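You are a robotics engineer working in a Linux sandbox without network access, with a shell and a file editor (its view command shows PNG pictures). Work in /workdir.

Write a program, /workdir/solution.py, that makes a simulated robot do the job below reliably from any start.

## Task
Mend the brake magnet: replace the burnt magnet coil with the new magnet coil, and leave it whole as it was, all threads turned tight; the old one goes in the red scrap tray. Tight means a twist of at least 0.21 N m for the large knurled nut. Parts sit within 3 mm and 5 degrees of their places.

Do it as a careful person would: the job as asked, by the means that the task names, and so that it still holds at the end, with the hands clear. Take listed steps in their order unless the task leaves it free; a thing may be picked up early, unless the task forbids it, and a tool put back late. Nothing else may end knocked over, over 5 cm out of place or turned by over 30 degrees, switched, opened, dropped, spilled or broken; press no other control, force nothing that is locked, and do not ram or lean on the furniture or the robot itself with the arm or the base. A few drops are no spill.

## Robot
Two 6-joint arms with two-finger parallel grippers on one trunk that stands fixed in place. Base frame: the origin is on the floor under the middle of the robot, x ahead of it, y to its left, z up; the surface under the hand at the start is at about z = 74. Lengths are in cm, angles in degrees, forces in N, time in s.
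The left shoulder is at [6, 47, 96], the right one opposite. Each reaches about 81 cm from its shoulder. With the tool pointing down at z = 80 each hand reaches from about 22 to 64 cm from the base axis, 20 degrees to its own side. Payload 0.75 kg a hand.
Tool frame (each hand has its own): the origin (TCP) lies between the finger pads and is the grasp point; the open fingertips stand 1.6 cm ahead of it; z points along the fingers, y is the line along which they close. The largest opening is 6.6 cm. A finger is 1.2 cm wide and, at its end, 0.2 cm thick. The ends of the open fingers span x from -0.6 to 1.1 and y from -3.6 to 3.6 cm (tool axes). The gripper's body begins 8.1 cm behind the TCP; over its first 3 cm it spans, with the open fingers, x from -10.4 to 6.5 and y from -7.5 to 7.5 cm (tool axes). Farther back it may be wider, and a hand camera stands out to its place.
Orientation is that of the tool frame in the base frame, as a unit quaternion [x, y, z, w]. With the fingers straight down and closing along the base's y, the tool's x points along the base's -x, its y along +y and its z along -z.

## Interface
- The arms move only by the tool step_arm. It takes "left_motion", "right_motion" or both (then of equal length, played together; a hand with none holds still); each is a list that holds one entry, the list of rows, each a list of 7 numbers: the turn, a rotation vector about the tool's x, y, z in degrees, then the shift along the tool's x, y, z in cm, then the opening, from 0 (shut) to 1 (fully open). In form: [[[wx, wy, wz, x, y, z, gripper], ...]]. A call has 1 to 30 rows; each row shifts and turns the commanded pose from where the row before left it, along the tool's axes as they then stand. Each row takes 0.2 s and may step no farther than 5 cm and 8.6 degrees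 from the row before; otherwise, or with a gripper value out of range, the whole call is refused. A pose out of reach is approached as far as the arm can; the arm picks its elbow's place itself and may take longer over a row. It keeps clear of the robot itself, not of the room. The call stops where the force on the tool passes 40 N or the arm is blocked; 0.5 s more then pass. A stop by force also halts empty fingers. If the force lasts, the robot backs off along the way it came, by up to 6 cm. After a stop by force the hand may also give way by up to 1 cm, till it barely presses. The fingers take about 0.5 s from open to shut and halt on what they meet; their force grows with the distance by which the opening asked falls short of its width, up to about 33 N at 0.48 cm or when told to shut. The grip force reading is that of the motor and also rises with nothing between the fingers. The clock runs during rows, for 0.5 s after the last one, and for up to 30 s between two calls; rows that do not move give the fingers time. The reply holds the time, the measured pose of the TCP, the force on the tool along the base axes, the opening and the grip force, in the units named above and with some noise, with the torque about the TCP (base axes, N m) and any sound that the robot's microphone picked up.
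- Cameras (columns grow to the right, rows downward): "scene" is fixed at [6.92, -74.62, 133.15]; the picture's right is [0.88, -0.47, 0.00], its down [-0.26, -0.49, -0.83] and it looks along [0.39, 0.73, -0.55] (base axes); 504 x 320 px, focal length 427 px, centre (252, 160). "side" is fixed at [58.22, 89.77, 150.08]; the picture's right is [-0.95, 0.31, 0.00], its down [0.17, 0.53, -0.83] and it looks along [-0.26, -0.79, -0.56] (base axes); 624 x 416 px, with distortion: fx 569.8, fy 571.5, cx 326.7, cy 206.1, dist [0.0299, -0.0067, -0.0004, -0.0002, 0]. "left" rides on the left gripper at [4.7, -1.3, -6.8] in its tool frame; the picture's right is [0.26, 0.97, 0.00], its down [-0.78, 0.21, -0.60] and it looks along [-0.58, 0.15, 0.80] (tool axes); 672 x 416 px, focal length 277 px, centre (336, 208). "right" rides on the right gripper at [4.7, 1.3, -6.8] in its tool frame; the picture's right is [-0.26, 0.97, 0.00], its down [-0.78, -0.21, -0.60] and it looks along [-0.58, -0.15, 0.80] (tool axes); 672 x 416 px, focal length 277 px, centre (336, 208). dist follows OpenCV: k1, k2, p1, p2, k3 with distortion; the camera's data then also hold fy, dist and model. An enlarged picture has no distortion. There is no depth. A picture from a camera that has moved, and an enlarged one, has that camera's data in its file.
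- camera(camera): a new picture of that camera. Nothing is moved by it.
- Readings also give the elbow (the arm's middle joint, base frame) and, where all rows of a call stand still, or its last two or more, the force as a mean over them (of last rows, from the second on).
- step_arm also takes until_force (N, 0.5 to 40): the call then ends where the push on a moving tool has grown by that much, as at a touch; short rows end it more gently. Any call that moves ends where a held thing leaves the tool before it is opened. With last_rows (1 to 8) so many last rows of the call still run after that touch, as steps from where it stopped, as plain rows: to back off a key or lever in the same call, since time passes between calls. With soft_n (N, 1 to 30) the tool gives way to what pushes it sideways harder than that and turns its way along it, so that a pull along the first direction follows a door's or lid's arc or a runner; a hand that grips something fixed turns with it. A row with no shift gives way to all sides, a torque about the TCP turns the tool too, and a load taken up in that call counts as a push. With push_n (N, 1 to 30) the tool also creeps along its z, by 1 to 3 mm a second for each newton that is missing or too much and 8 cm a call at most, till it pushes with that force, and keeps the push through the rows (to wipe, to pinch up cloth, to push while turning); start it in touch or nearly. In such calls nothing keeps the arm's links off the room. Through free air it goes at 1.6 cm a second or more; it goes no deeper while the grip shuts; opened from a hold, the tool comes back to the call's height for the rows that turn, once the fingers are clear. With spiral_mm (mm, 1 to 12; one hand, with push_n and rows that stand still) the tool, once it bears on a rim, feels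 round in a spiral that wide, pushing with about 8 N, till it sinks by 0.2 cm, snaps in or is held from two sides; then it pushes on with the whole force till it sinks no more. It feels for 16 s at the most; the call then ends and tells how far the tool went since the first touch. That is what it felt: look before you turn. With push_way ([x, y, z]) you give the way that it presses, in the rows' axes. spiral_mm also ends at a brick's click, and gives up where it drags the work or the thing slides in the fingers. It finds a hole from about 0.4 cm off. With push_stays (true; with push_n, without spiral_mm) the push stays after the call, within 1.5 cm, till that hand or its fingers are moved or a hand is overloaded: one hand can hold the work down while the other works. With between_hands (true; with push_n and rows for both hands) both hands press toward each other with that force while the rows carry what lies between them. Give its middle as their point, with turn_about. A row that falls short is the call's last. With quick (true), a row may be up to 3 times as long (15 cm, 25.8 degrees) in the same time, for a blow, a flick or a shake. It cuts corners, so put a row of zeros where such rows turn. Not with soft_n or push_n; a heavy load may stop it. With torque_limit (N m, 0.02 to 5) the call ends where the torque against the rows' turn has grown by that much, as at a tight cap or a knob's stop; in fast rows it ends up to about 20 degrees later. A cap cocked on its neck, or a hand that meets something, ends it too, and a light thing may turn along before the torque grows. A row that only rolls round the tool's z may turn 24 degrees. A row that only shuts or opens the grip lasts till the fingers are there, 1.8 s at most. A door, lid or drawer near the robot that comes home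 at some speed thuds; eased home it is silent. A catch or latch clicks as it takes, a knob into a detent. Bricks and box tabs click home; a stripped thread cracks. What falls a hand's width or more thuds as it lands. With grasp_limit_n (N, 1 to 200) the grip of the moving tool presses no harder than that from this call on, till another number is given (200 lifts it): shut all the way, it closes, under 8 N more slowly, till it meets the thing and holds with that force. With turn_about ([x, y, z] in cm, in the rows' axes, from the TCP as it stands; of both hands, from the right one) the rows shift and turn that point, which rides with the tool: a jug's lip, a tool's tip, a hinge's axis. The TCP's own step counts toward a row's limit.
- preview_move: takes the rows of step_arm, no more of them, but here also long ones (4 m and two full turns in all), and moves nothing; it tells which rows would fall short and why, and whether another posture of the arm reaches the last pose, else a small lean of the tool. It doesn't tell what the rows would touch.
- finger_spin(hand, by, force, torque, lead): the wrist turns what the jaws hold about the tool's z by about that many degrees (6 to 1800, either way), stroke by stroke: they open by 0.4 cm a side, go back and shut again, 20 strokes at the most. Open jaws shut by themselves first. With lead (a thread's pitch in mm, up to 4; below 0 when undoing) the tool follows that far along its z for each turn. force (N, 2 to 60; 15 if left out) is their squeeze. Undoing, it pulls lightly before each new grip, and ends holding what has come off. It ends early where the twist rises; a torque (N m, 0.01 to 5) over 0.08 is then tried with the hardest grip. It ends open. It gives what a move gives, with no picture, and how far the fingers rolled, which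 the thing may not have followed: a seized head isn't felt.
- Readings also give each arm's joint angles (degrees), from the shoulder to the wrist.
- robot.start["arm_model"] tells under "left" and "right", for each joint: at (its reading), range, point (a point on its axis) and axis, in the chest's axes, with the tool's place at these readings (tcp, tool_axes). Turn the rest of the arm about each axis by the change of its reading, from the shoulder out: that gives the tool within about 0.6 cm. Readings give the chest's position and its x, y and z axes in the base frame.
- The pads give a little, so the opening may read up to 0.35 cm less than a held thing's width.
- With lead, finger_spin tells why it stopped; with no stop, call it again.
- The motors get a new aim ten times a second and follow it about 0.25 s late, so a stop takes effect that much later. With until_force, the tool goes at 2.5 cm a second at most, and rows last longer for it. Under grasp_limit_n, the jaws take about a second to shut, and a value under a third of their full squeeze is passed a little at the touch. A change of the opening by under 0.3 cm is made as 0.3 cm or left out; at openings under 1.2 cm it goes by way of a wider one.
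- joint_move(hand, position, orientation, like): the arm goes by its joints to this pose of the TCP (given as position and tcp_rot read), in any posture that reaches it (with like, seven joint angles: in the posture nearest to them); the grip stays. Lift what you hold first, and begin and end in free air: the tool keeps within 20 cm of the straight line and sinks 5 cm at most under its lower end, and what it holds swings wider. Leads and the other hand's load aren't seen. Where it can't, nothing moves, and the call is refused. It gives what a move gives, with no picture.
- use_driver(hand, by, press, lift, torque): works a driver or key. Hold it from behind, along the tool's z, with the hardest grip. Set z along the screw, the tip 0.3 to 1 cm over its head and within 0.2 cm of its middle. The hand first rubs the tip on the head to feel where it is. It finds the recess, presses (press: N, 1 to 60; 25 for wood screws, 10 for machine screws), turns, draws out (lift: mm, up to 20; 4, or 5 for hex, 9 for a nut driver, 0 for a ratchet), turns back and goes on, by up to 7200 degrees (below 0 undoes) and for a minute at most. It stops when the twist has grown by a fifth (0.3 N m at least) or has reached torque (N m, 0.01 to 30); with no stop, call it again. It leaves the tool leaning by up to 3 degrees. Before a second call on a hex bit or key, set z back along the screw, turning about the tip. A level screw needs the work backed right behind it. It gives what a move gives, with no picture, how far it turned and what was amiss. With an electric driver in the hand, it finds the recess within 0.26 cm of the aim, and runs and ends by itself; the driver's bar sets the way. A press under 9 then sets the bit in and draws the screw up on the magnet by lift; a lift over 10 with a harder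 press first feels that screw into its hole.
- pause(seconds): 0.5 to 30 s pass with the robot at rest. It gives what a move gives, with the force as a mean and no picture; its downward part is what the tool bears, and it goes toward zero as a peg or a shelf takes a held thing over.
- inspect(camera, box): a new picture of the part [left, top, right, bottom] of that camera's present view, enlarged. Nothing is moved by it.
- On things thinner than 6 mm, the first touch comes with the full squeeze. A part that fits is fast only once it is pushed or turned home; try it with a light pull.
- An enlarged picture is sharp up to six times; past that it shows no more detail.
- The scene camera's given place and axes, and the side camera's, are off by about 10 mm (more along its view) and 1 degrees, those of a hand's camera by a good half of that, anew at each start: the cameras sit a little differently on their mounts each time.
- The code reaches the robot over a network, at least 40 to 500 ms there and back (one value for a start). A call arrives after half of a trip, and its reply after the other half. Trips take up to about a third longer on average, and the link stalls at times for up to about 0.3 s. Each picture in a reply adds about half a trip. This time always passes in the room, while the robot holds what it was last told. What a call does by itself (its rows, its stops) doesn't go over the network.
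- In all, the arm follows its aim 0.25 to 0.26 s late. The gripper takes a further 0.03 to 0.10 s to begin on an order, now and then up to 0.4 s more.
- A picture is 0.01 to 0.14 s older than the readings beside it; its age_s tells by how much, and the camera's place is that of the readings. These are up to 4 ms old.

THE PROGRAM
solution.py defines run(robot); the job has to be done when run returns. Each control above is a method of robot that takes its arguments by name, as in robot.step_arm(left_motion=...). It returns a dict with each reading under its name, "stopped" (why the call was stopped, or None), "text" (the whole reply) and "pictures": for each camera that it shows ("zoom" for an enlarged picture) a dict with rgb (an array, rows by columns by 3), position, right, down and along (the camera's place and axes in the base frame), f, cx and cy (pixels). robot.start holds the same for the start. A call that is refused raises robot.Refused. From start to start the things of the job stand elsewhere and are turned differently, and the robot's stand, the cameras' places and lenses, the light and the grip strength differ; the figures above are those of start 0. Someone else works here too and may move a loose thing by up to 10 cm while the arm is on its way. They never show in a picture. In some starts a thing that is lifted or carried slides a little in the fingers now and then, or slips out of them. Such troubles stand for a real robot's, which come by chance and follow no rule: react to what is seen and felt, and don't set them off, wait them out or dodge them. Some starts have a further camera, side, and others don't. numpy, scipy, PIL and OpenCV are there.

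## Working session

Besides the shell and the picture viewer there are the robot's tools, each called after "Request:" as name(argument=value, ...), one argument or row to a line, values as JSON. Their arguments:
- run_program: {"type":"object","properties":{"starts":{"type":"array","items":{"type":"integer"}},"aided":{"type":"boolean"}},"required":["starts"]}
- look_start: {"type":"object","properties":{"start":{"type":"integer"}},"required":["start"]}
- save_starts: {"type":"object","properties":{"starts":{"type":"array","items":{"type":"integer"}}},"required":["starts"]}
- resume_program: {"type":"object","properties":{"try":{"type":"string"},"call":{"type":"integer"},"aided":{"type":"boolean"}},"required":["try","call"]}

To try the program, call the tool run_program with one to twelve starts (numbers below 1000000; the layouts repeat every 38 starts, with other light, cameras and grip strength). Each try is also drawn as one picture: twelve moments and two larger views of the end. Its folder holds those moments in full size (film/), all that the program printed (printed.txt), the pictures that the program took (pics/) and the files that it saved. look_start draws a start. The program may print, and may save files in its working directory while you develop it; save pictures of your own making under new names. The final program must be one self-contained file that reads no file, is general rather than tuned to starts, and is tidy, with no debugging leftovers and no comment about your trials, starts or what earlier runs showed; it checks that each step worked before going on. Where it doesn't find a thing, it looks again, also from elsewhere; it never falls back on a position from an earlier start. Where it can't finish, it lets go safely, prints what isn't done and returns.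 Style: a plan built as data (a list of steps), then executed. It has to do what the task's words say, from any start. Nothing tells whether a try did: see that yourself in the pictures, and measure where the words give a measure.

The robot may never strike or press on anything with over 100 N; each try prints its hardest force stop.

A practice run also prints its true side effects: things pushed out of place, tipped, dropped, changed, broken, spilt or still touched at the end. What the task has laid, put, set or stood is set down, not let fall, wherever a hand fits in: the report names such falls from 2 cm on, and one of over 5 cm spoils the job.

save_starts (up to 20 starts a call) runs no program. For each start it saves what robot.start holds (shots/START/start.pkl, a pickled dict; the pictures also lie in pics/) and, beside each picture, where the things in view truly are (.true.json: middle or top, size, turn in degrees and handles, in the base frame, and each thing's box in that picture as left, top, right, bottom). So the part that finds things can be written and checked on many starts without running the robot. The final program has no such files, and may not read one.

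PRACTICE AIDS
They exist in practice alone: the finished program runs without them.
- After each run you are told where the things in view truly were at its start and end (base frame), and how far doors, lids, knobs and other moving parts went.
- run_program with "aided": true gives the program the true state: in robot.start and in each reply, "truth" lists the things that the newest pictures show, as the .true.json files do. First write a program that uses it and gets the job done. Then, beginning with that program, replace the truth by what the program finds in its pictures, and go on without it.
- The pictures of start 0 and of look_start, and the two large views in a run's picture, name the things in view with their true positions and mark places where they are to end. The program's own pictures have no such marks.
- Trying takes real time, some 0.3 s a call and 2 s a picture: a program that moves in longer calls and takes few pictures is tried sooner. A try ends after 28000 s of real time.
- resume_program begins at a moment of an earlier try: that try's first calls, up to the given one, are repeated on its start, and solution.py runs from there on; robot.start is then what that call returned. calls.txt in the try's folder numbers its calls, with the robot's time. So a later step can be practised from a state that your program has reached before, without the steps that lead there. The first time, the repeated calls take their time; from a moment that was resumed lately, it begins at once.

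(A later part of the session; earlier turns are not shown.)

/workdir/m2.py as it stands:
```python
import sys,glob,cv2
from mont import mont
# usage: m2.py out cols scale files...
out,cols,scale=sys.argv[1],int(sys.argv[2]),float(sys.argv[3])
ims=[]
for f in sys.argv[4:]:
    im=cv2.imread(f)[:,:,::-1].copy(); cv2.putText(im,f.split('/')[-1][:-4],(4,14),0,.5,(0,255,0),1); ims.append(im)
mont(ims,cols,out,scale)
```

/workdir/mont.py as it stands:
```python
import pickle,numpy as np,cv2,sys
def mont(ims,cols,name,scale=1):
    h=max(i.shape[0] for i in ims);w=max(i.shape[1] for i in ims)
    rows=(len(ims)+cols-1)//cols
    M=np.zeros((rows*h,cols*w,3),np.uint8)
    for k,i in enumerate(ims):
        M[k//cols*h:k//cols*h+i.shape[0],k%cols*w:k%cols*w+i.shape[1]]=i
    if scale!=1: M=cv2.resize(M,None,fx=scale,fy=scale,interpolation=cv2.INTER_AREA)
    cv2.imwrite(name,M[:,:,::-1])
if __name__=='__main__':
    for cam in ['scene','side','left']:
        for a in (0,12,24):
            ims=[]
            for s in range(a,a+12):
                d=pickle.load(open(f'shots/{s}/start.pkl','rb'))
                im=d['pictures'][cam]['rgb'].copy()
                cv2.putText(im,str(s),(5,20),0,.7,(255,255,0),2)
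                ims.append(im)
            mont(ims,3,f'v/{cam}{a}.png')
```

View /workdir/v/a.png

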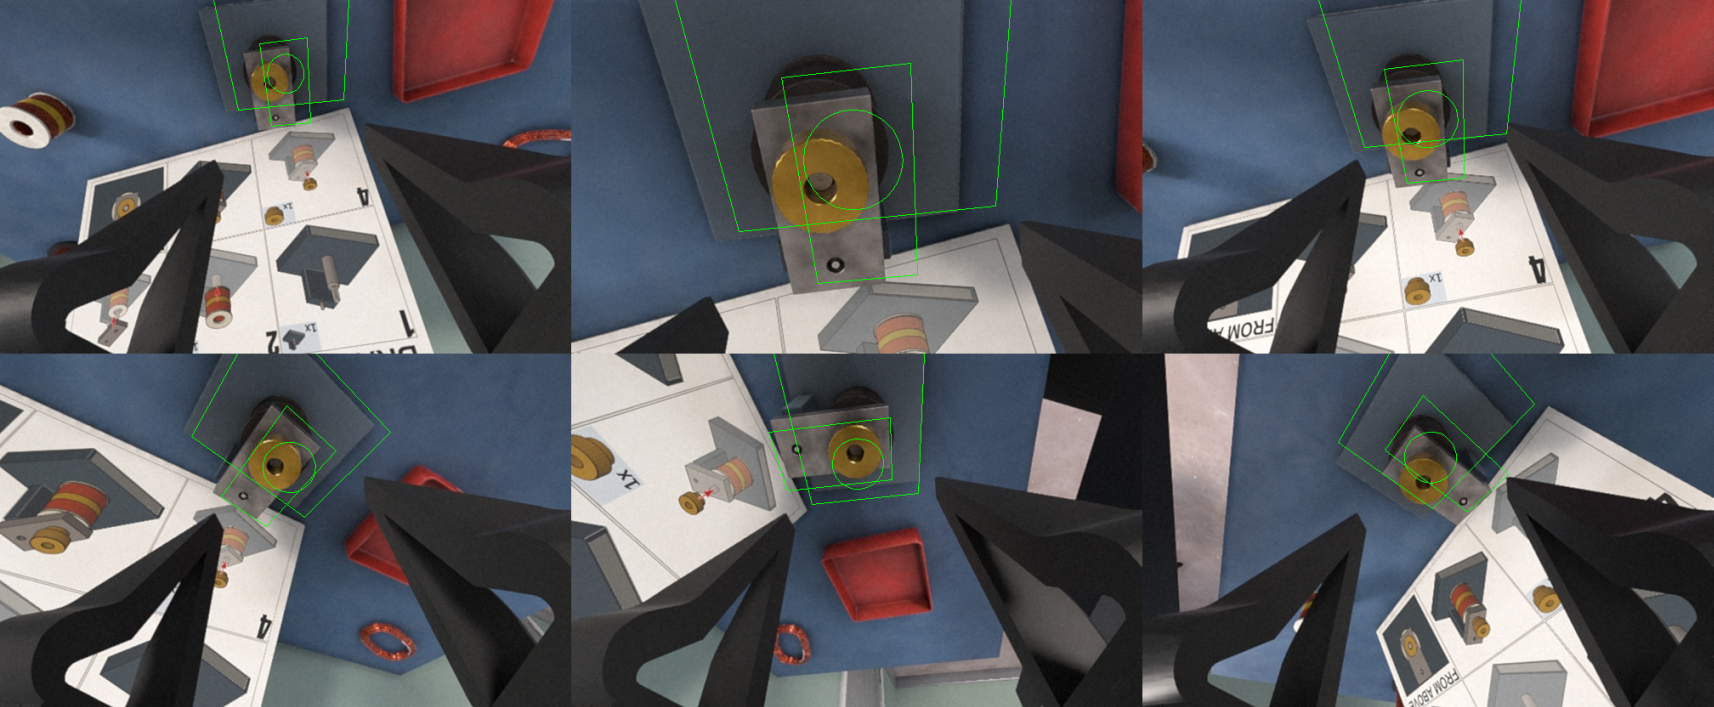

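```bash
cd /workdir; cat > exlib.py <<'E'
import numpy as np, pickle, time
from scipy.spatial.transform import Rotation as Rot
LOG=[]
def pose(r,h): return np.array(r[h+'_position'],float), Rot.from_quat(r[h+'_tcp_rot']).as_matrix()
def down(yaw): return Rot.from_euler('z',yaw,degrees=True).as_matrix()@np.diag([-1.,1,-1])
def proj(p,X):
    d=np.atleast_2d(X)-p['position'];z=d@p['along'];return np.c_[p['cx']+p['f']*(d@p['right'])/z,p['cy']+p['f']*(d@p['down'])/z]
class A:
    def __init__(s,robot,h):
        s.r=robot;s.h=h;s.p,s.R=pose(robot.start,h);s.g=1;s.last=robot.start
    def go(s,p,R,g=None,step=3,still=0,**k):
        if g is not None: s.g=g
        p=np.array(p,float)
        w=Rot.from_matrix(s.R.T@R).as_rotvec()
        n=int(max(1,np.ceil(np.linalg.norm(p-s.p)/step),np.ceil(np.degrees(np.linalg.norm(w))/8)))
        rows=[];Rc=s.R
        for i in range(n):
            rows.append([*np.degrees(w/n),*(Rc.T@(p-s.p)/n),s.g]);Rc=Rc@Rot.from_rotvec(w/n).as_matrix()
        rows+=[[0,0,0,0,0,0,s.g]]*still
        r=s.r.step_arm(**{s.h+'_motion':[[list(map(float,x)) for x in rows]]},**k)
        s.p,s.R=p,R
        pm,Rm=pose(r,s.h)
        print('cmd',p.round(2),'err',(pm-p).round(2),'rot',np.degrees(Rot.from_matrix(Rm@R.T).as_rotvec()).round(2),r['stopped'],r[s.h+'_force'],r['time'])
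        LOG.append(('move',r,p,R));s.last=r
        return r
    def pic(s,box=None,cam=None):
        r=s.r.camera(camera=cam or s.h) if box is None else s.r.inspect(camera=cam or s.h,box=[int(b) for b in box])
        LOG.append(('pic',r,s.last));return list(r['pictures'].values())[0]
E
cat exlib.py > solution.py; cat >> solution.py <<'E'
def run(robot):
    T={t['name']:t for t in robot.start['truth']}
    c=np.array(T['large knurled nut']['centre'])
    a=A(robot,'right');l=A(robot,'left')
    l.go([30,25,102],down(0))
    # leaflet
    Rl=Rot.from_euler('y',-25,degrees=True).as_matrix()@down(0)
    a.go([30,-15,100],Rl,g=1)
    p=a.pic()
    a.go([c[0],c[1]-8,100],down(0))
    # side views of magnet
    for yaw,tilt in ((90,50),(60,55),(20,50)):
        R=Rot.from_euler('z',yaw,degrees=True).as_matrix()@Rot.from_euler('y',-tilt,degrees=True).as_matrix()@down(0)
        tgt=np.array([c[0],c[1],81.5])
        pt=tgt-R@np.array([-0.5,0,9.])
        a.go(pt+[0,0,6],R);a.go(pt,R,still=2)
        p=a.pic();u=proj(p,tgt)[0]
        a.pic([u[0]-112,max(0,u[1]-70),u[0]+112,max(0,u[1]-70)+140])
        a.go(pt+[0,0,8],R)
    pickle.dump(LOG,open('log.pkl','wb'))
E
```

```text
(no output)
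```

Request:
run_program(
  starts=[3],
  aided=true,
)

```text
start 3: the program ran to its end; ended at 20 s after 19 calls; force stops 0; side effects: none; picture: runs/004_start3/film.png
truly, at the start (base frame, cm): brake magnet frame middle [37.0, -9.5, 78.7], turned -83.0 degrees; new magnet coil middle [43.4, -26.6, 76.5], turned -94.0 degrees; yoke plate middle [38.5, -9.3, 81.8], turned -83.0 degrees; large knurled nut middle [37.0, -9.5, 83.4], turned -83.0 degrees; burnt magnet coil middle [37.0, -9.5, 78.7], turned -83.0 degrees; scrap top [39.5, 17.0, 74.4], turned -90.0 degrees; red scrap tray middle [39.5, 17.0, 75.5], turned -90.0 degrees; leaflet middle [58.8, -7.5, 87.3], turned -89.0 degrees
truly, at the end (base frame, cm): brake magnet frame middle [37.0, -9.5, 78.7], turned -83.0 degrees; new magnet coil middle [43.4, -26.6, 76.5], turned -94.0 degrees; yoke plate middle [38.5, -9.3, 81.8], turned -83.0 degrees; large knurled nut middle [37.0, -9.5, 83.4], turned -83.0 degrees; burnt magnet coil middle [37.0, -9.5, 78.7], turned -83.0 degrees; scrap top [39.5, 17.0, 74.4], turned -90.0 degrees; red scrap tray middle [39.5, 17.0, 75.5], turned -90.0 degrees; leaflet middle [58.8, -7.5, 87.3], turned -89.0 degrees; tied wire hank middle [62.6, 34.0, 74.6], turned -110.0 degrees
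cmd [ 30.  25. 102.] err [ 0.06 -0.07 -0.23] rot [0.23 0.34 0.34] None [4.8, -5.8, 1.7] 1.8
cmd [ 30. -15. 100.] err [-0.03 -0.01  0.25] rot [-0.14 -0.29  0.09] None [0.3, 1.2, 3.5] 3.8
cmd [ 37.  -17.5 100. ] err [-0.06 -0.16 -0.01] rot [-0.23 -0.69  0.11] None [-5.3, -5.7, -2.3] 5.4
cmd [ 37.   -16.72  92.9 ] err [0.1  0.04 0.33] rot [-0.06 -1.01  0.06] None [-1.6, -0.6, 1.7] 8.6
cmd [ 37.   -16.72  86.9 ] err [0.1  0.13 0.42] rot [-0.02 -0.62 -0.02] None [-1.7, -0.5, 1.5] 10.0
cmd [ 37.   -16.72  94.9 ] err [-0.08 -0.   -0.89] rot [-0.78  0.8   0.01] None [0.7, 1.1, -4.4] 11.5
cmd [ 33.17 -16.13  92.25] err [ 0.21  0.14 -0.24] rot [-0.39 -0.08  0.33] None [5.7, 2.6, -4.1] 13.1
cmd [ 33.17 -16.13  86.25] err [0.24 0.06 0.29] rot [-0.05 -0.65  0.  ] None [0.3, 0.4, 4.4] 14.5
cmd [ 33.17 -16.13  94.25] err [-0.22 -0.25 -0.58] rot [-0.48  0.71 -0.4 ] None [1.4, 0.3, -3.2] 16.0
cmd [ 30.22 -11.97  92.9 ] err [ 2.29 -3.51  0.68] rot [ 2.35 -2.34 30.13] None [-0.7, -3.9, -3.1] 17.3
cmd [ 30.22 -11.97  86.9 ] err [ 2.64 -2.71  1.55] rot [ 3.24 -2.55 30.56] None [-0.2, 0.5, 3.4] 18.7
cmd [ 30.22 -11.97  94.9 ] err [ 2.34 -3.52  0.24] rot [ 1.85 -2.17 30.05] None [0.7, 1.5, -5.1] 20.3
```

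```bash
cd /workdir; P=runs/004_start3/pics; ls $P/*.png; python3 m2.py v/a.png 2 1 $(ls $P/*.png | grep -v 000_ | head -6)
```

```text
runs/004_start3/pics/000_left.png
runs/004_start3/pics/000_right.png
runs/004_start3/pics/000_scene.png
runs/004_start3/pics/000_side.png
runs/004_start3/pics/003_right.png
runs/004_start3/pics/008_right.png
runs/004_start3/pics/009_zoom.png
runs/004_start3/pics/014_right.png
runs/004_start3/pics/015_zoom.png
runs/004_start3/pics/020_right.png
runs/004_start3/pics/021_zoom.png
```

View /workdir/v/a.png

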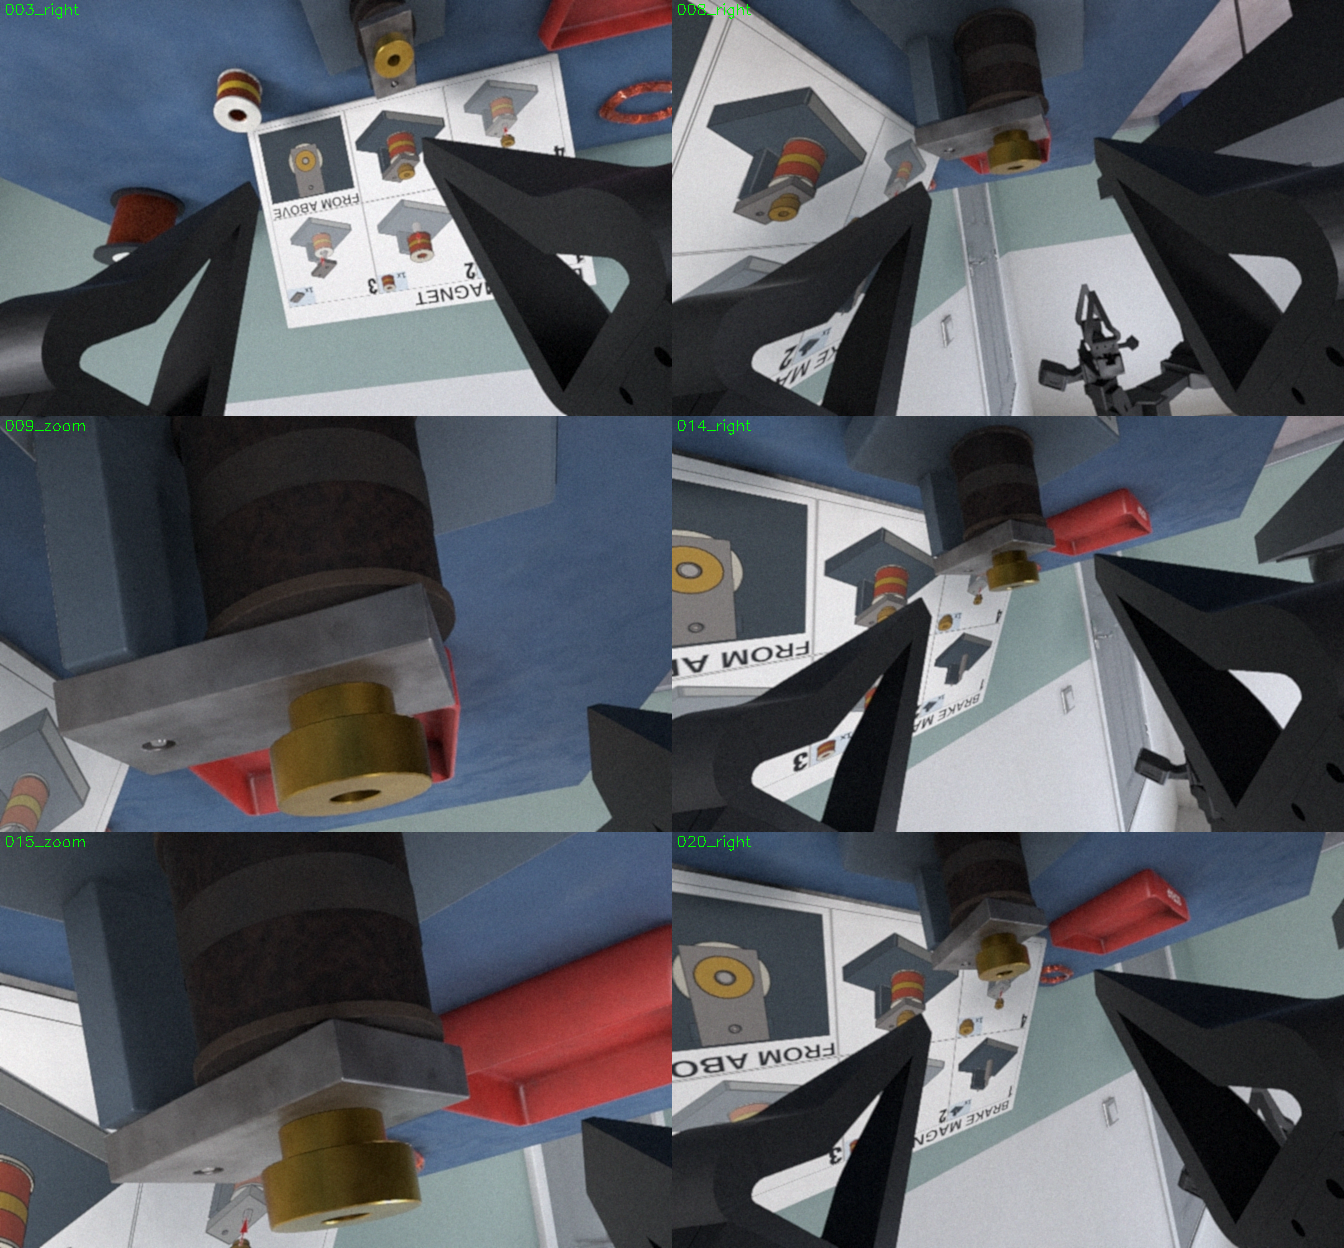

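```bash
cd /workdir; cat > fit0.py <<'E'
import numpy as np, cv2
from scipy.spatial.transform import Rotation as Rot
def T(R=np.eye(3),p=(0,0,0)):
    M=np.eye(4);M[:3,:3]=R;M[:3,3]=p;return M
inv=np.linalg.inv
def rz(d): return Rot.from_euler('z',d,degrees=True).as_matrix()
def ap(M,X): return X@M[:3,:3].T+M[:3,3]
def expm(v): return T(Rot.from_rotvec(v[:3]).as_matrix(),v[3:6])
def logm(M): return np.r_[Rot.from_matrix(M[:3,:3]).as_rotvec(),M[:3,3]]
def campose(p):
    R=np.c_[p['right'],p['down'],p['along']];u,_,v=np.linalg.svd(R);return T(u@v,p['position'])
def px(p,X): return X[:,:2]/X[:,2:]*p['f']+[p['cx']-.5,p['cy']-.5]
def edges(solids,eye,ds=.25):
    P=[];D=[];K=[]
    def seg(a,b,k):
        a,b=np.array(a,float),np.array(b,float);L=np.linalg.norm(b-a);n=max(2,int(round(L/ds)))
        t=(np.arange(n)+.5)/n;P.append(a+t[:,None]*(b-a));D.append(np.tile((b-a)/L,(n,1)));K.extend([k]*n)
    def circ(x,y,r,z,k):
        n=36;t=np.arange(n)*2*np.pi/n
        P.append(np.c_[x+r*np.cos(t),y+r*np.sin(t),t*0+z]);D.append(np.c_[-np.sin(t),np.cos(t),t*0]);K.extend([k]*n)
    for k,s in enumerate(solids):
        if s[0]=='box':
            _,x0,x1,y0,y1,z0,z1=s
            for z in (z0,z1):
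                for y in (y0,y1): seg((x0,y,z),(x1,y,z),k)
                for x in (x0,x1): seg((x,y0,z),(x,y1,z),k)
            for x in (x0,x1):
                for y in (y0,y1): seg((x,y,z0),(x,y,z1),k)
        elif s[0]=='cyl':
            _,x,y,r,z0,z1=s
            circ(x,y,r,z0,k);circ(x,y,r,z1,k)
            d=eye[:2]-[x,y];L=np.hypot(*d);a=np.arctan2(d[1],d[0]);b=np.arccos(min(1,r/L))
            for t in (a+b,a-b): seg((x+r*np.cos(t),y+r*np.sin(t),z0),(x+r*np.cos(t),y+r*np.sin(t),z1),k)
        else:
            circ(*s[1:],k)
    return np.vstack(P),np.vstack(D),np.array(K)
def hidden(P,eye,solids,e=.01):
    d=eye-P;h=np.zeros(len(P),bool)
    with np.errstate(all='ignore'):
        for s in solids:
            if s[0]=='box':
                lo=np.array(s[1::2])+e;hi=np.array(s[2::2])-e
                a=(lo-P)/d;b=(hi-P)/d
                t0=np.minimum(a,b).max(1);t1=np.maximum(a,b).min(1)
            elif s[0]=='cyl':
                _,x,y,r,z0,z1=s;q=P[:,:2]-[x,y];A=(d[:,:2]**2).sum(1);B=(q*d[:,:2]).sum(1);C=(q**2).sum(1)-(r-e)**2
                w=np.sqrt(B*B-A*C);a=(z0+e-P[:,2])/d[:,2];b=(z1-e-P[:,2])/d[:,2]
                t0=np.maximum((-B-w)/A,np.minimum(a,b));t1=np.minimum((-B+w)/A,np.maximum(a,b))
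            else: continue
            h|=(t0<t1)&(t1>0)&(t0<1)
    return h
def prep(p):
    if 'img' not in p: p['img']=cv2.GaussianBlur(np.log(p['rgb'].astype(np.float32)+25),(0,0),.8)
    return p['img']
def response(p,u,n,L):
    img=prep(p);s=np.arange(-L-1,L+2);t=np.c_[-n[:,1],n[:,0]]
    acc=0
    for k in (-2,-1,0,1,2):
        q=(u+k*t)[:,None]+s[None,:,None]*n[:,None]
        acc=acc+cv2.remap(img,q[...,0].astype(np.float32),q[...,1].astype(np.float32),cv2.INTER_LINEAR,borderMode=cv2.BORDER_REPLICATE)
    g=(acc[:,2:]-acc[:,:-2])/10
    m=g.mean(2,keepdims=True)
    return np.sqrt(m[...,0]**2+3*((g-m)**2).sum(2))
def samples(p,M,solids,ds=.25):
    eye=inv(M)[:3,3];P,D,K=edges(solids,eye,ds)
    X=ap(M,P);ok=~hidden(P,eye,solids)&(X[:,2]>1)
    u=px(p,X);t=px(p,ap(M,P+.01*D))-u;tl=np.linalg.norm(t,axis=1)+1e-9;t/=tl[:,None]
    h,w=p['rgb'].shape[:2]
    ok&=(u[:,0]>4)&(u[:,0]<w-5)&(u[:,1]>4)&(u[:,1]<h-5)&(tl>.003*p['f']/X[:,2])
    if 'mask' in p: ok[ok]&=~p['mask'][u[ok,1].astype(int),u[ok,0].astype(int)]
    return np.where(ok)[0],P[ok],u[ok],np.c_[-t[ok,1],t[ok,0]],K[ok]
def match(p,u,n,L):
    r=response(p,u,n,L);s=np.arange(-L,L+1)
    pk=np.zeros_like(r,bool);pk[:,1:-1]=(r[:,1:-1]>=r[:,:-2])&(r[:,1:-1]>r[:,2:])
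    sc=np.where(pk,np.minimum(r,.05)*np.exp(-.5*(s/(.6*L))**2),0)
    i=np.clip(sc.argmax(1),1,2*L-1);j=np.arange(len(u))
    a,b,c=r[j,i-1],r[j,i],r[j,i+1]
    off=s[i]+np.clip(.5*(a-c)/np.minimum(a-2*b+c,-1e-9),-.5,.5)
    return off,np.where(pk[j,i],np.clip((b-.006)/.02,0,1),0)
def fit(pics,M,solids,Ls=(16,12,8,6,4,3,3)):
    for L in Ls:
        obs=[]
        for p in pics:
            _,P,u,n,K=samples(p,M,solids)
            off,w=match(p,u,n,L);obs.append((p,P,n,(u*n).sum(1)+off,w))
        def res(v): return np.concatenate([(px(p,ap(M@expm(v),P))*n).sum(1)-d for p,P,n,d,w in obs])
        w0=np.concatenate([o[4] for o in obs]);r0=res(np.zeros(6))
        J=np.array([(res(np.eye(6)[k]*1e-4)-r0)/1e-4 for k in range(6)]).T
        v=np.zeros(6)
        for it in range(8):
            r=r0+J@v;sg=max(.5,L/2*.75**it);w=w0/(1+(r/sg)**2)**2
            v=-np.linalg.solve(J.T@(w[:,None]*J)+np.diag([100]*3+[.1]*3),J.T@(w*r0))
        M=M@expm(v)
    r=r0+J@v
    return M,(w0*(abs(r)<1)).mean(),np.sqrt((w*r*r).sum()/w.sum())
def draw(p,M,solids,sc=1):
    im=cv2.resize(p['rgb'],None,fx=sc,fy=sc,interpolation=cv2.INTER_CUBIC);_,P,u,n,K=samples(p,M,solids)
    for q in (u+.5)*sc-.5: cv2.circle(im,tuple((q*16).astype(int)),12,(0,255,0),-1,cv2.LINE_AA,4)
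    return im
def gold(rgb):
    h=cv2.cvtColor(rgb,cv2.COLOR_RGB2HSV);return ((h[...,0]>14)&(h[...,0]<32)&(h[...,1]>130)&(h[...,2]>60)).astype(np.uint8)
E
cat > t1.py <<'E'
from fit0 import *
import pickle
from mont import mont
G=[('box',-5.5,5.5,-6.5,6.5,0,2.2),('box',3.4,5.0,-2.2,2.2,2.2,7.3),('cyl',0,0,2.5,2.2,2.45),('cyl',0,0,2.35,2.45,6.95),('cyl',0,0,2.5,6.95,7.2),('box',-2.2,5.3,-2,2,7.3,8.4),('ring',4.2,0,.3,8.4),('cyl',0,0,1,8.4,9.2),('cyl',0,0,1.5,9.2,10.4),('ring',0,0,.5,10.4)]
ims=[];DATA=[]
for run,W in (('003_start0',T(rz(-9),(36.7,-4.9,74))),('004_start3',T(rz(7),(37,-9.5,74)))):
  L=pickle.load(open(f'runs/{run}/log.pkl','rb'))
  for x in L:
    if x[0]!='pic': continue
    p=list(x[1]['pictures'].values())[0];C=campose(p);M=inv(C)@W
    n,lab,st,ce=cv2.connectedComponentsWithStats(gold(p['rgb']))
    X=ap(M,np.array([[0,0,10.]]));u=px(p,X)[0]
    k=min((k for k in range(1,n) if st[k,4]>300),key=lambda k:np.linalg.norm(ce[k]-u))
    a=X[0]/np.linalg.norm(X);b=np.r_[(ce[k]-[p['cx'],p['cy']])/p['f'],1];b/=np.linalg.norm(b)
    M=T(Rot.from_rotvec(np.cross(a,b)).as_matrix())@M
    M,q,rms=fit([p],M,G)
    Ct=W@inv(M)
    print(run,round(q,2),round(rms,2),'dpos',(Ct[:3,3]-C[:3,3]).round(2),'drot',np.degrees(Rot.from_matrix(Ct[:3,:3]@C[:3,:3].T).as_rotvec()).round(2))
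    ims.append(draw(p,M,G));DATA.append((p,M))
pickle.dump(DATA,open('d1.pkl','wb'))
mont([ims[i] for i in (2,4,8,9,13,15)],2,'v/a.png')
E
python3 t1.py
```

```text
003_start0 0.75 0.26 dpos [-1.4   0.61  0.54] drot [ 2.51 -2.44 -0.16]
003_start0 0.73 0.25 dpos [-1.41  0.6   0.58] drot [ 2.5  -2.35  0.08]
003_start0 0.5 0.28 dpos [-0.59  0.21  0.38] drot [3.8  0.04 0.11]
003_start0 0.66 0.27 dpos [-1.45  0.66  0.61] drot [ 2.46 -2.33  0.15]
003_start0 0.52 0.29 dpos [-0.89  0.32  0.38] drot [ 3.84 -0.71  0.07]
003_start0 0.64 0.29 dpos [-1.45  0.63  0.6 ] drot [ 2.47 -2.35  0.08]
003_start0 0.61 0.27 dpos [-0.77  0.58  0.83] drot [ 2.78 -0.79 -0.26]
003_start0 0.66 0.27 dpos [-1.41  0.66  0.58] drot [ 2.43 -2.33  0.03]
003_start0 0.68 0.24 dpos [-1.13  0.04  0.53] drot [ 2.47 -2.3  -0.13]
003_start0 0.75 0.26 dpos [-0.58 -0.19  0.48] drot [ 2.64 -2.25 -0.45]
003_start0 0.67 0.26 dpos [-1.01  1.19  0.94] drot [ 2.75 -1.95 -0.38]
004_start3 0.85 0.26 dpos [-0.97 -0.02  0.48] drot [-0.09 -0.95  2.95]
004_start3 0.47 0.28 dpos [-0.14  1.01  0.47] drot [-2.31 -1.6   2.07]
004_start3 0.3 0.36 dpos [-0.14 -0.13  0.19] drot [1.09 0.45 1.29]
004_start3 0.3 0.37 dpos [-1.58  2.11 -0.27] drot [-0.13 -0.77 -4.09]
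004_start3 0.31 0.34 dpos [ 0.33 -0.12  0.26] drot [-0.21  0.2   4.78]
004_start3 0.36 0.34 dpos [-0.22 -0.55 -0.19] drot [2.27 0.9  3.43]
004_start3 0.29 0.33 dpos [ 0.3  -0.2  -0.02] drot [ 0.51 -0.56  3.46]
```

View /workdir/v/a.png

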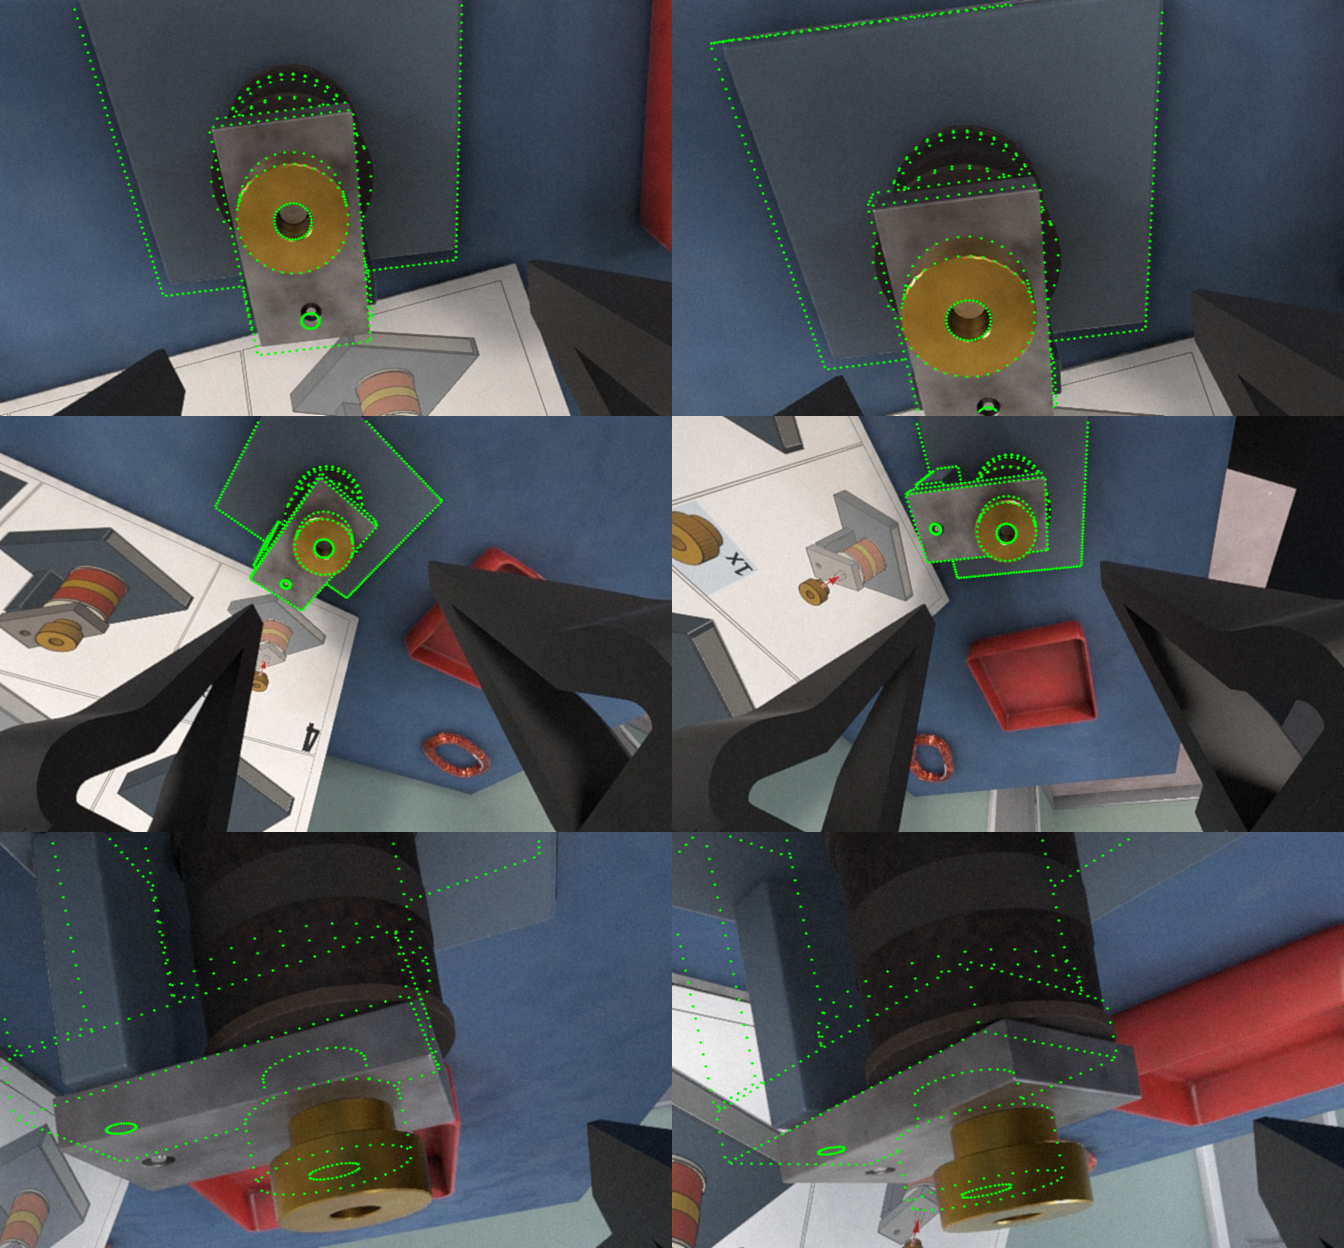

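```bash
cd /workdir; cat > t2.py <<'E'
from fit0 import *
import pickle,cv2,time
from mont import mont
from scipy.optimize import least_squares
g=dict(bx=5.5,by=6.5,bz=2.2,l0=3.4,l1=5.0,ly=2.2,rf=2.5,rw=2.35,ft=.25,p0=-2.2,p1=5.3,py=2,pz0=7.3,pz1=8.4,dx=4.2,dr=.3,rc=1,zc=9.2,rn=1.5,zn=10.4,rb=.5,cz=7.2)
def model(g):
    globals().update({k+'_':v for k,v in g.items()})
    return [('box',-bx_,bx_,-by_,by_,0,bz_),('box',l0_,l1_,-ly_,ly_,bz_,pz0_),('cyl',0,0,rf_,bz_,bz_+ft_),('cyl',0,0,rw_,bz_+ft_,cz_-ft_),('cyl',0,0,rf_,cz_-ft_,cz_),('box',p0_,p1_,-py_,py_,pz0_,pz1_),('ring',dx_,0,dr_,pz1_),('cyl',0,0,rc_,pz1_,zc_),('cyl',0,0,rn_,zc_,zn_),('ring',0,0,rb_,zn_)]
D=pickle.load(open('d1.pkl','rb'))
def pnp(p,X,u,M):
    r=least_squares(lambda v:(px(p,ap(M@expm(v),np.array(X,float)))-u).ravel(),np.zeros(6));print(r.fun.round(1));return M@expm(r.x)
def same(i,j): return inv(campose(D[i][0]))@campose(D[j][0])@D[j][1]
D[13]=(D[13][0],pnp(D[13][0],[(5.3,-2,7.3),(5.3,-2,8.4),(-2.2,-2,7.3),(-2.2,-2,8.4),(4.2,0,8.4),(0,0,10.4),(5.3,2,8.4)],np.array([(55,684),(59,737),(420,584),(426,640),(158,745),(355,796),(150,774)])-[0,416],D[13][1]))
D[15]=(D[15][0],pnp(D[15][0],[(5.3,-2,7.3),(5.3,-2,8.4),(-2.2,-2,7.3),(-2.2,-2,8.4),(4.2,0,8.4),(0,0,10.4),(-2.2,2,8.4),(-2.2,2,7.3)],np.array([(106,1138),(111,1182),(335,1021),(343,1075),(208,1170),(347,1217),(468,1098),(462,1047)])-[0,832],D[15][1]))
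for i,j in ((12,13),(14,15),(2,1),(4,3),(6,5)): D[i]=(D[i][0],same(i,j))
D=D[:16]
G=model(g)
D=[(p,fit([p],M,G,(6,4,3))[0]) for p,M in D]
keys=[k for k in g if k not in('by','bz')]
for L in (8,6,4,3,3):
    G=model(g);obs=[]
    for p,M in D:
        idx,P,u,n,K=samples(p,M,G);off,w=match(p,u,n,L);obs.append((idx,n,(u*n).sum(1)+off,w))
    N=len(D);rows=[];r0=[];W=[]
    for a,((p,M),(idx,n,d,w)) in enumerate(zip(D,obs)):
        eye=inv(M)[:3,3];P0=edges(G,eye)[0]
        f=lambda P,M:(px(p,ap(M,P[idx]))*n).sum(1)-d
        r=f(P0,M);J=np.zeros((len(r),6*N+len(keys)))
        for k in range(6): J[:,6*a+k]=(f(P0,M@expm(np.eye(6)[k]*1e-4))-r)/1e-4
        for k,key in enumerate(keys):
            for e in (1e-5,-1e-5):
                P1=edges(model({**g,key:g[key]+e}),eye)[0]
                if len(P1)==len(P0): J[:,6*N+k]=(f(P1,M)-r)/e;break
        rows.append(J);r0.append(r);W.append(w)
    J=np.vstack(rows);r0=np.concatenate(r0);w0=np.concatenate(W);v=np.zeros(J.shape[1])
    for it in range(8):
        r=r0+J@v;sg=max(.6,L/2*.75**it);w=w0/(1+(r/sg)**2)**2
        v=-np.linalg.solve(J.T@(w[:,None]*J)+np.eye(len(v))*1,J.T@(w*r0))
    D=[(p,M@expm(v[6*a:6*a+6])) for a,(p,M) in enumerate(D)]
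    for k,key in enumerate(keys): g[key]+=v[6*N+k]
print({k:round(float(v),3) for k,v in g.items()})
G=model(g)
for i,(p,M) in enumerate(D):
    W=T(rz(-9),(36.7,-4.9,74)) if i<11 else T(rz(7),(37,-9.5,74))
    M,q,rms=fit([p],M,G,(3,));C=campose(p);Ct=W@inv(M)
    print(i,round(q,2),round(rms,2),'dpos',(Ct[:3,3]-C[:3,3]).round(2),'drot',np.degrees(Rot.from_matrix(Ct[:3,:3]@C[:3,:3].T).as_rotvec()).round(2))
mont([draw(*D[i],G) for i in (2,4,13,15)],2,'v/a.png')
pickle.dump(D,open('d2.pkl','wb'))
E
python3 t2.py
```

```text
[-1.6 -0.5  2.2 -0.6 -1.7 -1.   2.8  1.7 -2.2  1.4 -1.4 -1.3  2.   0.3]
[-0.7 -1.6  2.1  0.  -1.1 -3.8  1.4  4.  -0.7  2.2 -0.8 -1.2  1.2  0.4
 -1.6  0. ]
{'bx': 5.53, 'by': 6.5, 'bz': 2.2, 'l0': 3.468, 'l1': 4.872, 'ly': 2.265, 'rf': 2.581, 'rw': 2.44, 'ft': 0.311, 'p0': -2.196, 'p1': 5.316, 'py': 2.016, 'pz0': 7.418, 'pz1': 8.449, 'dx': 4.246, 'dr': 0.25, 'rc': 0.947, 'zc': 9.327, 'rn': 1.579, 'zn': 10.47, 'rb': 0.501, 'cz': 7.308}
0 0.81 0.24 dpos [-1.34  0.59  0.68] drot [ 2.61 -2.27 -0.27]
1 0.84 0.22 dpos [-1.37  0.64  0.68] drot [ 2.51 -2.22 -0.12]
2 0.82 0.21 dpos [-1.38  0.64  0.69] drot [ 2.52 -2.22 -0.2 ]
3 0.82 0.21 dpos [-1.41  0.64  0.71] drot [ 2.6  -2.2   0.02]
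4 0.82 0.22 dpos [-1.43  0.66  0.73] drot [ 2.59 -2.21 -0.13]
5 0.78 0.22 dpos [-1.41  0.63  0.7 ] drot [ 2.57 -2.19 -0.  ]
6 0.73 0.23 dpos [-1.38  0.64  0.69] drot [ 2.58 -2.22 -0.04]
7 0.82 0.22 dpos [-1.38  0.65  0.68] drot [ 2.56 -2.2  -0.12]
8 0.85 0.26 dpos [-1.11  0.04  0.6 ] drot [ 2.45 -2.22 -0.04]
9 0.82 0.23 dpos [-0.62 -0.14  0.67] drot [ 2.31 -2.34 -0.45]
10 0.76 0.24 dpos [-1.03  1.18  1.05] drot [ 2.86 -2.01 -0.47]
11 0.9 0.21 dpos [-0.92 -0.09  0.59] drot [-0.   -0.81  3.  ]
12 0.83 0.25 dpos [ 0.16 -1.17  0.22] drot [-1.12 -1.57  2.21]
13 0.76 0.27 dpos [ 0.18 -1.16  0.13] drot [-0.79 -1.53  2.28]
14 0.71 0.27 dpos [-0.51 -1.33  0.01] drot [-1.5  -1.06  3.02]
15 0.79 0.26 dpos [-0.59 -1.18  0.02] drot [-1.62 -0.99  2.57]
```

View /workdir/v/a.png

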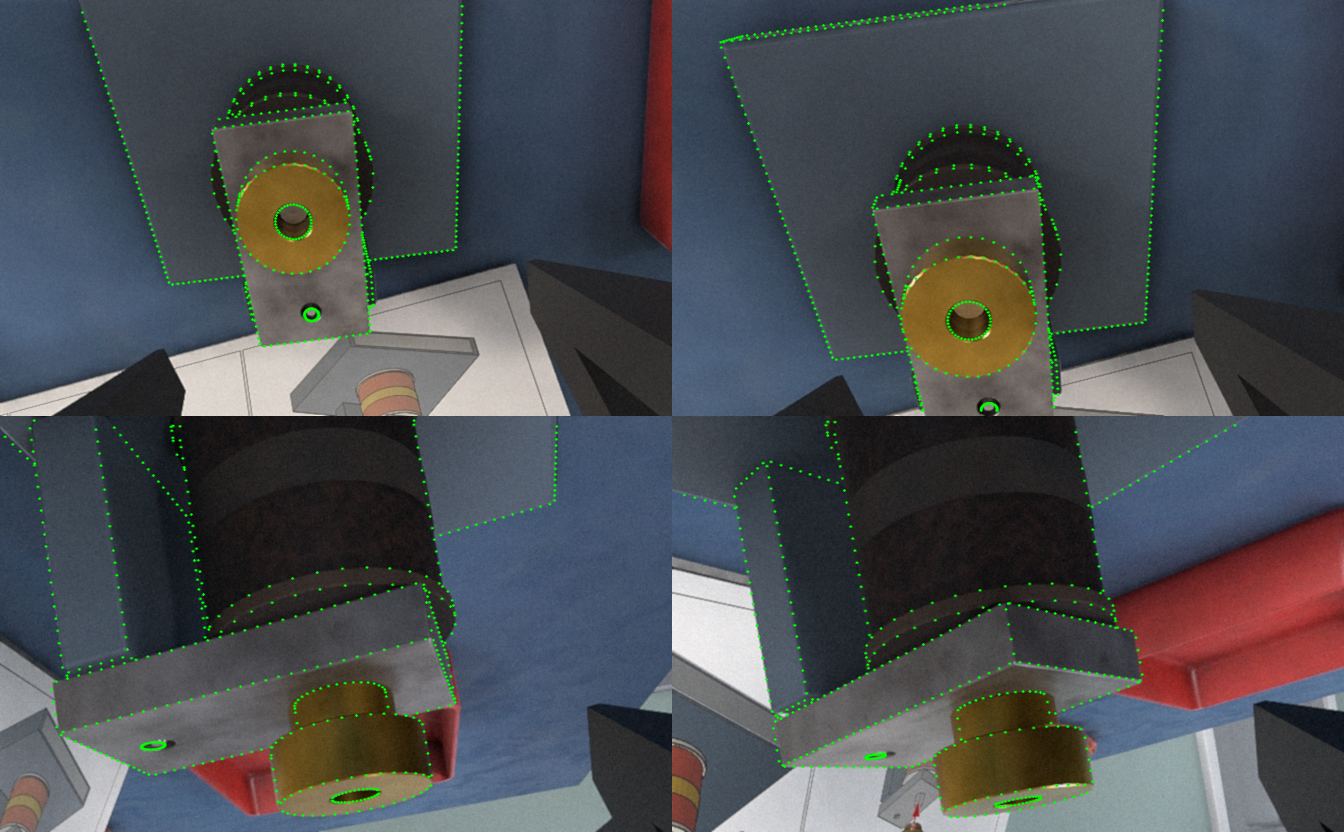

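```bash
cd /workdir; cat > kin.py <<'E'
from fit0 import *
class Kin:
    def __init__(s,start,h):
        m=start['arm_model'][h];k=[0,1,3,4,5,6]
        Ch=T(np.array(start['chest axes']).T,start['chest position'])
        s.at=np.radians(np.array(m['at'])[k]);s.pt=ap(Ch,np.array(m['point'])[k]);ax=np.array(m['axis'])[k]@Ch[:3,:3].T
        s.ax=ax/np.linalg.norm(ax,axis=1)[:,None]
        R=np.array(m['tool_axes']).T;u,_,v=np.linalg.svd(R);s.tool=Ch@T(u@v,m['tcp'])
    def fk(s,q,jac=False):
        M=np.eye(4);A=[];P=[]
        for a,p,d in zip(s.ax,s.pt,q-s.at):
            A.append(M[:3,:3]@a);P.append(ap(M,p));R=Rot.from_rotvec(a*d).as_matrix();M=M@T(R,p-R@p)
        M=M@s.tool
        if not jac: return M
        A=np.array(A);return M,np.vstack([A.T,np.cross(A,M[:3,3]-np.array(P)).T])
    def ik(s,G,q):
        q=np.array(q,float)
        for _ in range(30):
            M,J=s.fk(q,True);e=np.r_[Rot.from_matrix(G[:3,:3]@M[:3,:3].T).as_rotvec(),G[:3,3]-M[:3,3]]
            d=np.linalg.solve(J,e);q+=d*min(1,.3/(abs(d).max()+1e-9))
            if abs(d).max()<1e-7:break
        return q
def joints(r,h): return np.radians(np.array(r[h+'_joint angles'])[[0,1,3,4,5,6]])
def rpose(r,h): return T(Rot.from_quat(r[h+'_tcp_rot']).as_matrix(),r[h+'_position'])
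E
cat exlib.py > solution.py; cat >> solution.py <<'E'
def run(robot):
    LOG.append(('start',{k:v for k,v in robot.start.items() if k!='pictures'}))
    a=A(robot,'right');l=A(robot,'left')
    l.go([30,25,102],down(0))
    c=np.array([37,-9.5,92.]);R=down(0)
    a.go(c,R)
    for i in range(5): a.go(c,R)
    a.go(c+[0,0,4],R)
    for i in range(3):
        r=robot.pause(seconds=1);LOG.append(('move',r,a.p,a.R))
    for i in range(3): a.go(a.p,R)
    a.go(a.p,R,still=10)
    a.go(a.p,R,still=10)
    a.go(c,R,still=10)
    a.go(c+[0,0,4],R,still=10)
    a.go(c,R,step=.3)
    for i in range(8): a.go(a.p-[0,0,.2],R)
    for i in range(14): a.go(a.p+[0,0,.2],R)
    for i in range(6): a.go(a.p+[.2,0,0],R)
    for i in range(6): a.go(a.p-[.2,0,0],R)
    pickle.dump(LOG,open('log.pkl','wb'))
E
sed -i "s/^        print('cmd'/        0 and print('cmd'/" solution.py
cat > t3.py <<'E'
from kin import *
import pickle,sys
np.set_printoptions(precision=2,suppress=True,linewidth=200,floatmode='fixed',sign=' ')
L=pickle.load(open(sys.argv[1]+'/log.pkl','rb'));st=L[0][1];K=Kin(st,'right')
for x in L[2:]:
    r=x[1];q=joints(r,'right');M=rpose(r,'right');qm=K.ik(M,q);qc=K.ik(T(x[3],x[2]),q)
    Mj,J=K.fk(q,True)
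    tau=J.T@np.r_[np.array(r['right_ft_torque'])*100,r['right_force']]/100
    print(r['time'],x[2],M[:3,3]-x[2],'dq',np.degrees(qm-qc),'tau',tau, '%.2f'%np.linalg.norm(Mj[:3,3]-M[:3,3]))
E
```

```text
(no output)
```

Request:
run_program(
  starts=[3],
  aided=true,
)

```text
start 3: the program ran to its end; ended at 59 s after 53 calls; force stops 0; side effects: none; picture: runs/005_start3/film.png
truly, at the start (base frame, cm): brake magnet frame middle [37.0, -9.5, 78.7], turned -83.0 degrees; new magnet coil middle [43.4, -26.6, 76.5], turned -94.0 degrees; yoke plate middle [38.5, -9.3, 81.8], turned -83.0 degrees; large knurled nut middle [37.0, -9.5, 83.4], turned -83.0 degrees; burnt magnet coil middle [37.0, -9.5, 78.7], turned -83.0 degrees; scrap top [39.5, 17.0, 74.4], turned -90.0 degrees; red scrap tray middle [39.5, 17.0, 75.5], turned -90.0 degrees; leaflet middle [58.8, -7.5, 87.3], turned -89.0 degrees
truly, at the end (base frame, cm): brake magnet frame middle [37.0, -9.5, 78.7], turned -83.0 degrees; new magnet coil middle [43.4, -26.6, 76.5], turned -94.0 degrees; yoke plate middle [38.5, -9.3, 81.8], turned -83.0 degrees; large knurled nut middle [37.0, -9.5, 83.4], turned -83.0 degrees; burnt magnet coil middle [37.0, -9.5, 78.7], turned -83.0 degrees; scrap top [39.5, 17.0, 74.4], turned -90.0 degrees; leaflet middle [58.8, -7.5, 87.3], turned -89.0 degrees; red scrap tray middle [39.5, 17.0, 75.5], turned -90.0 degrees; tied wire hank middle [62.6, 34.0, 74.6], turned -110.0 degrees
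```

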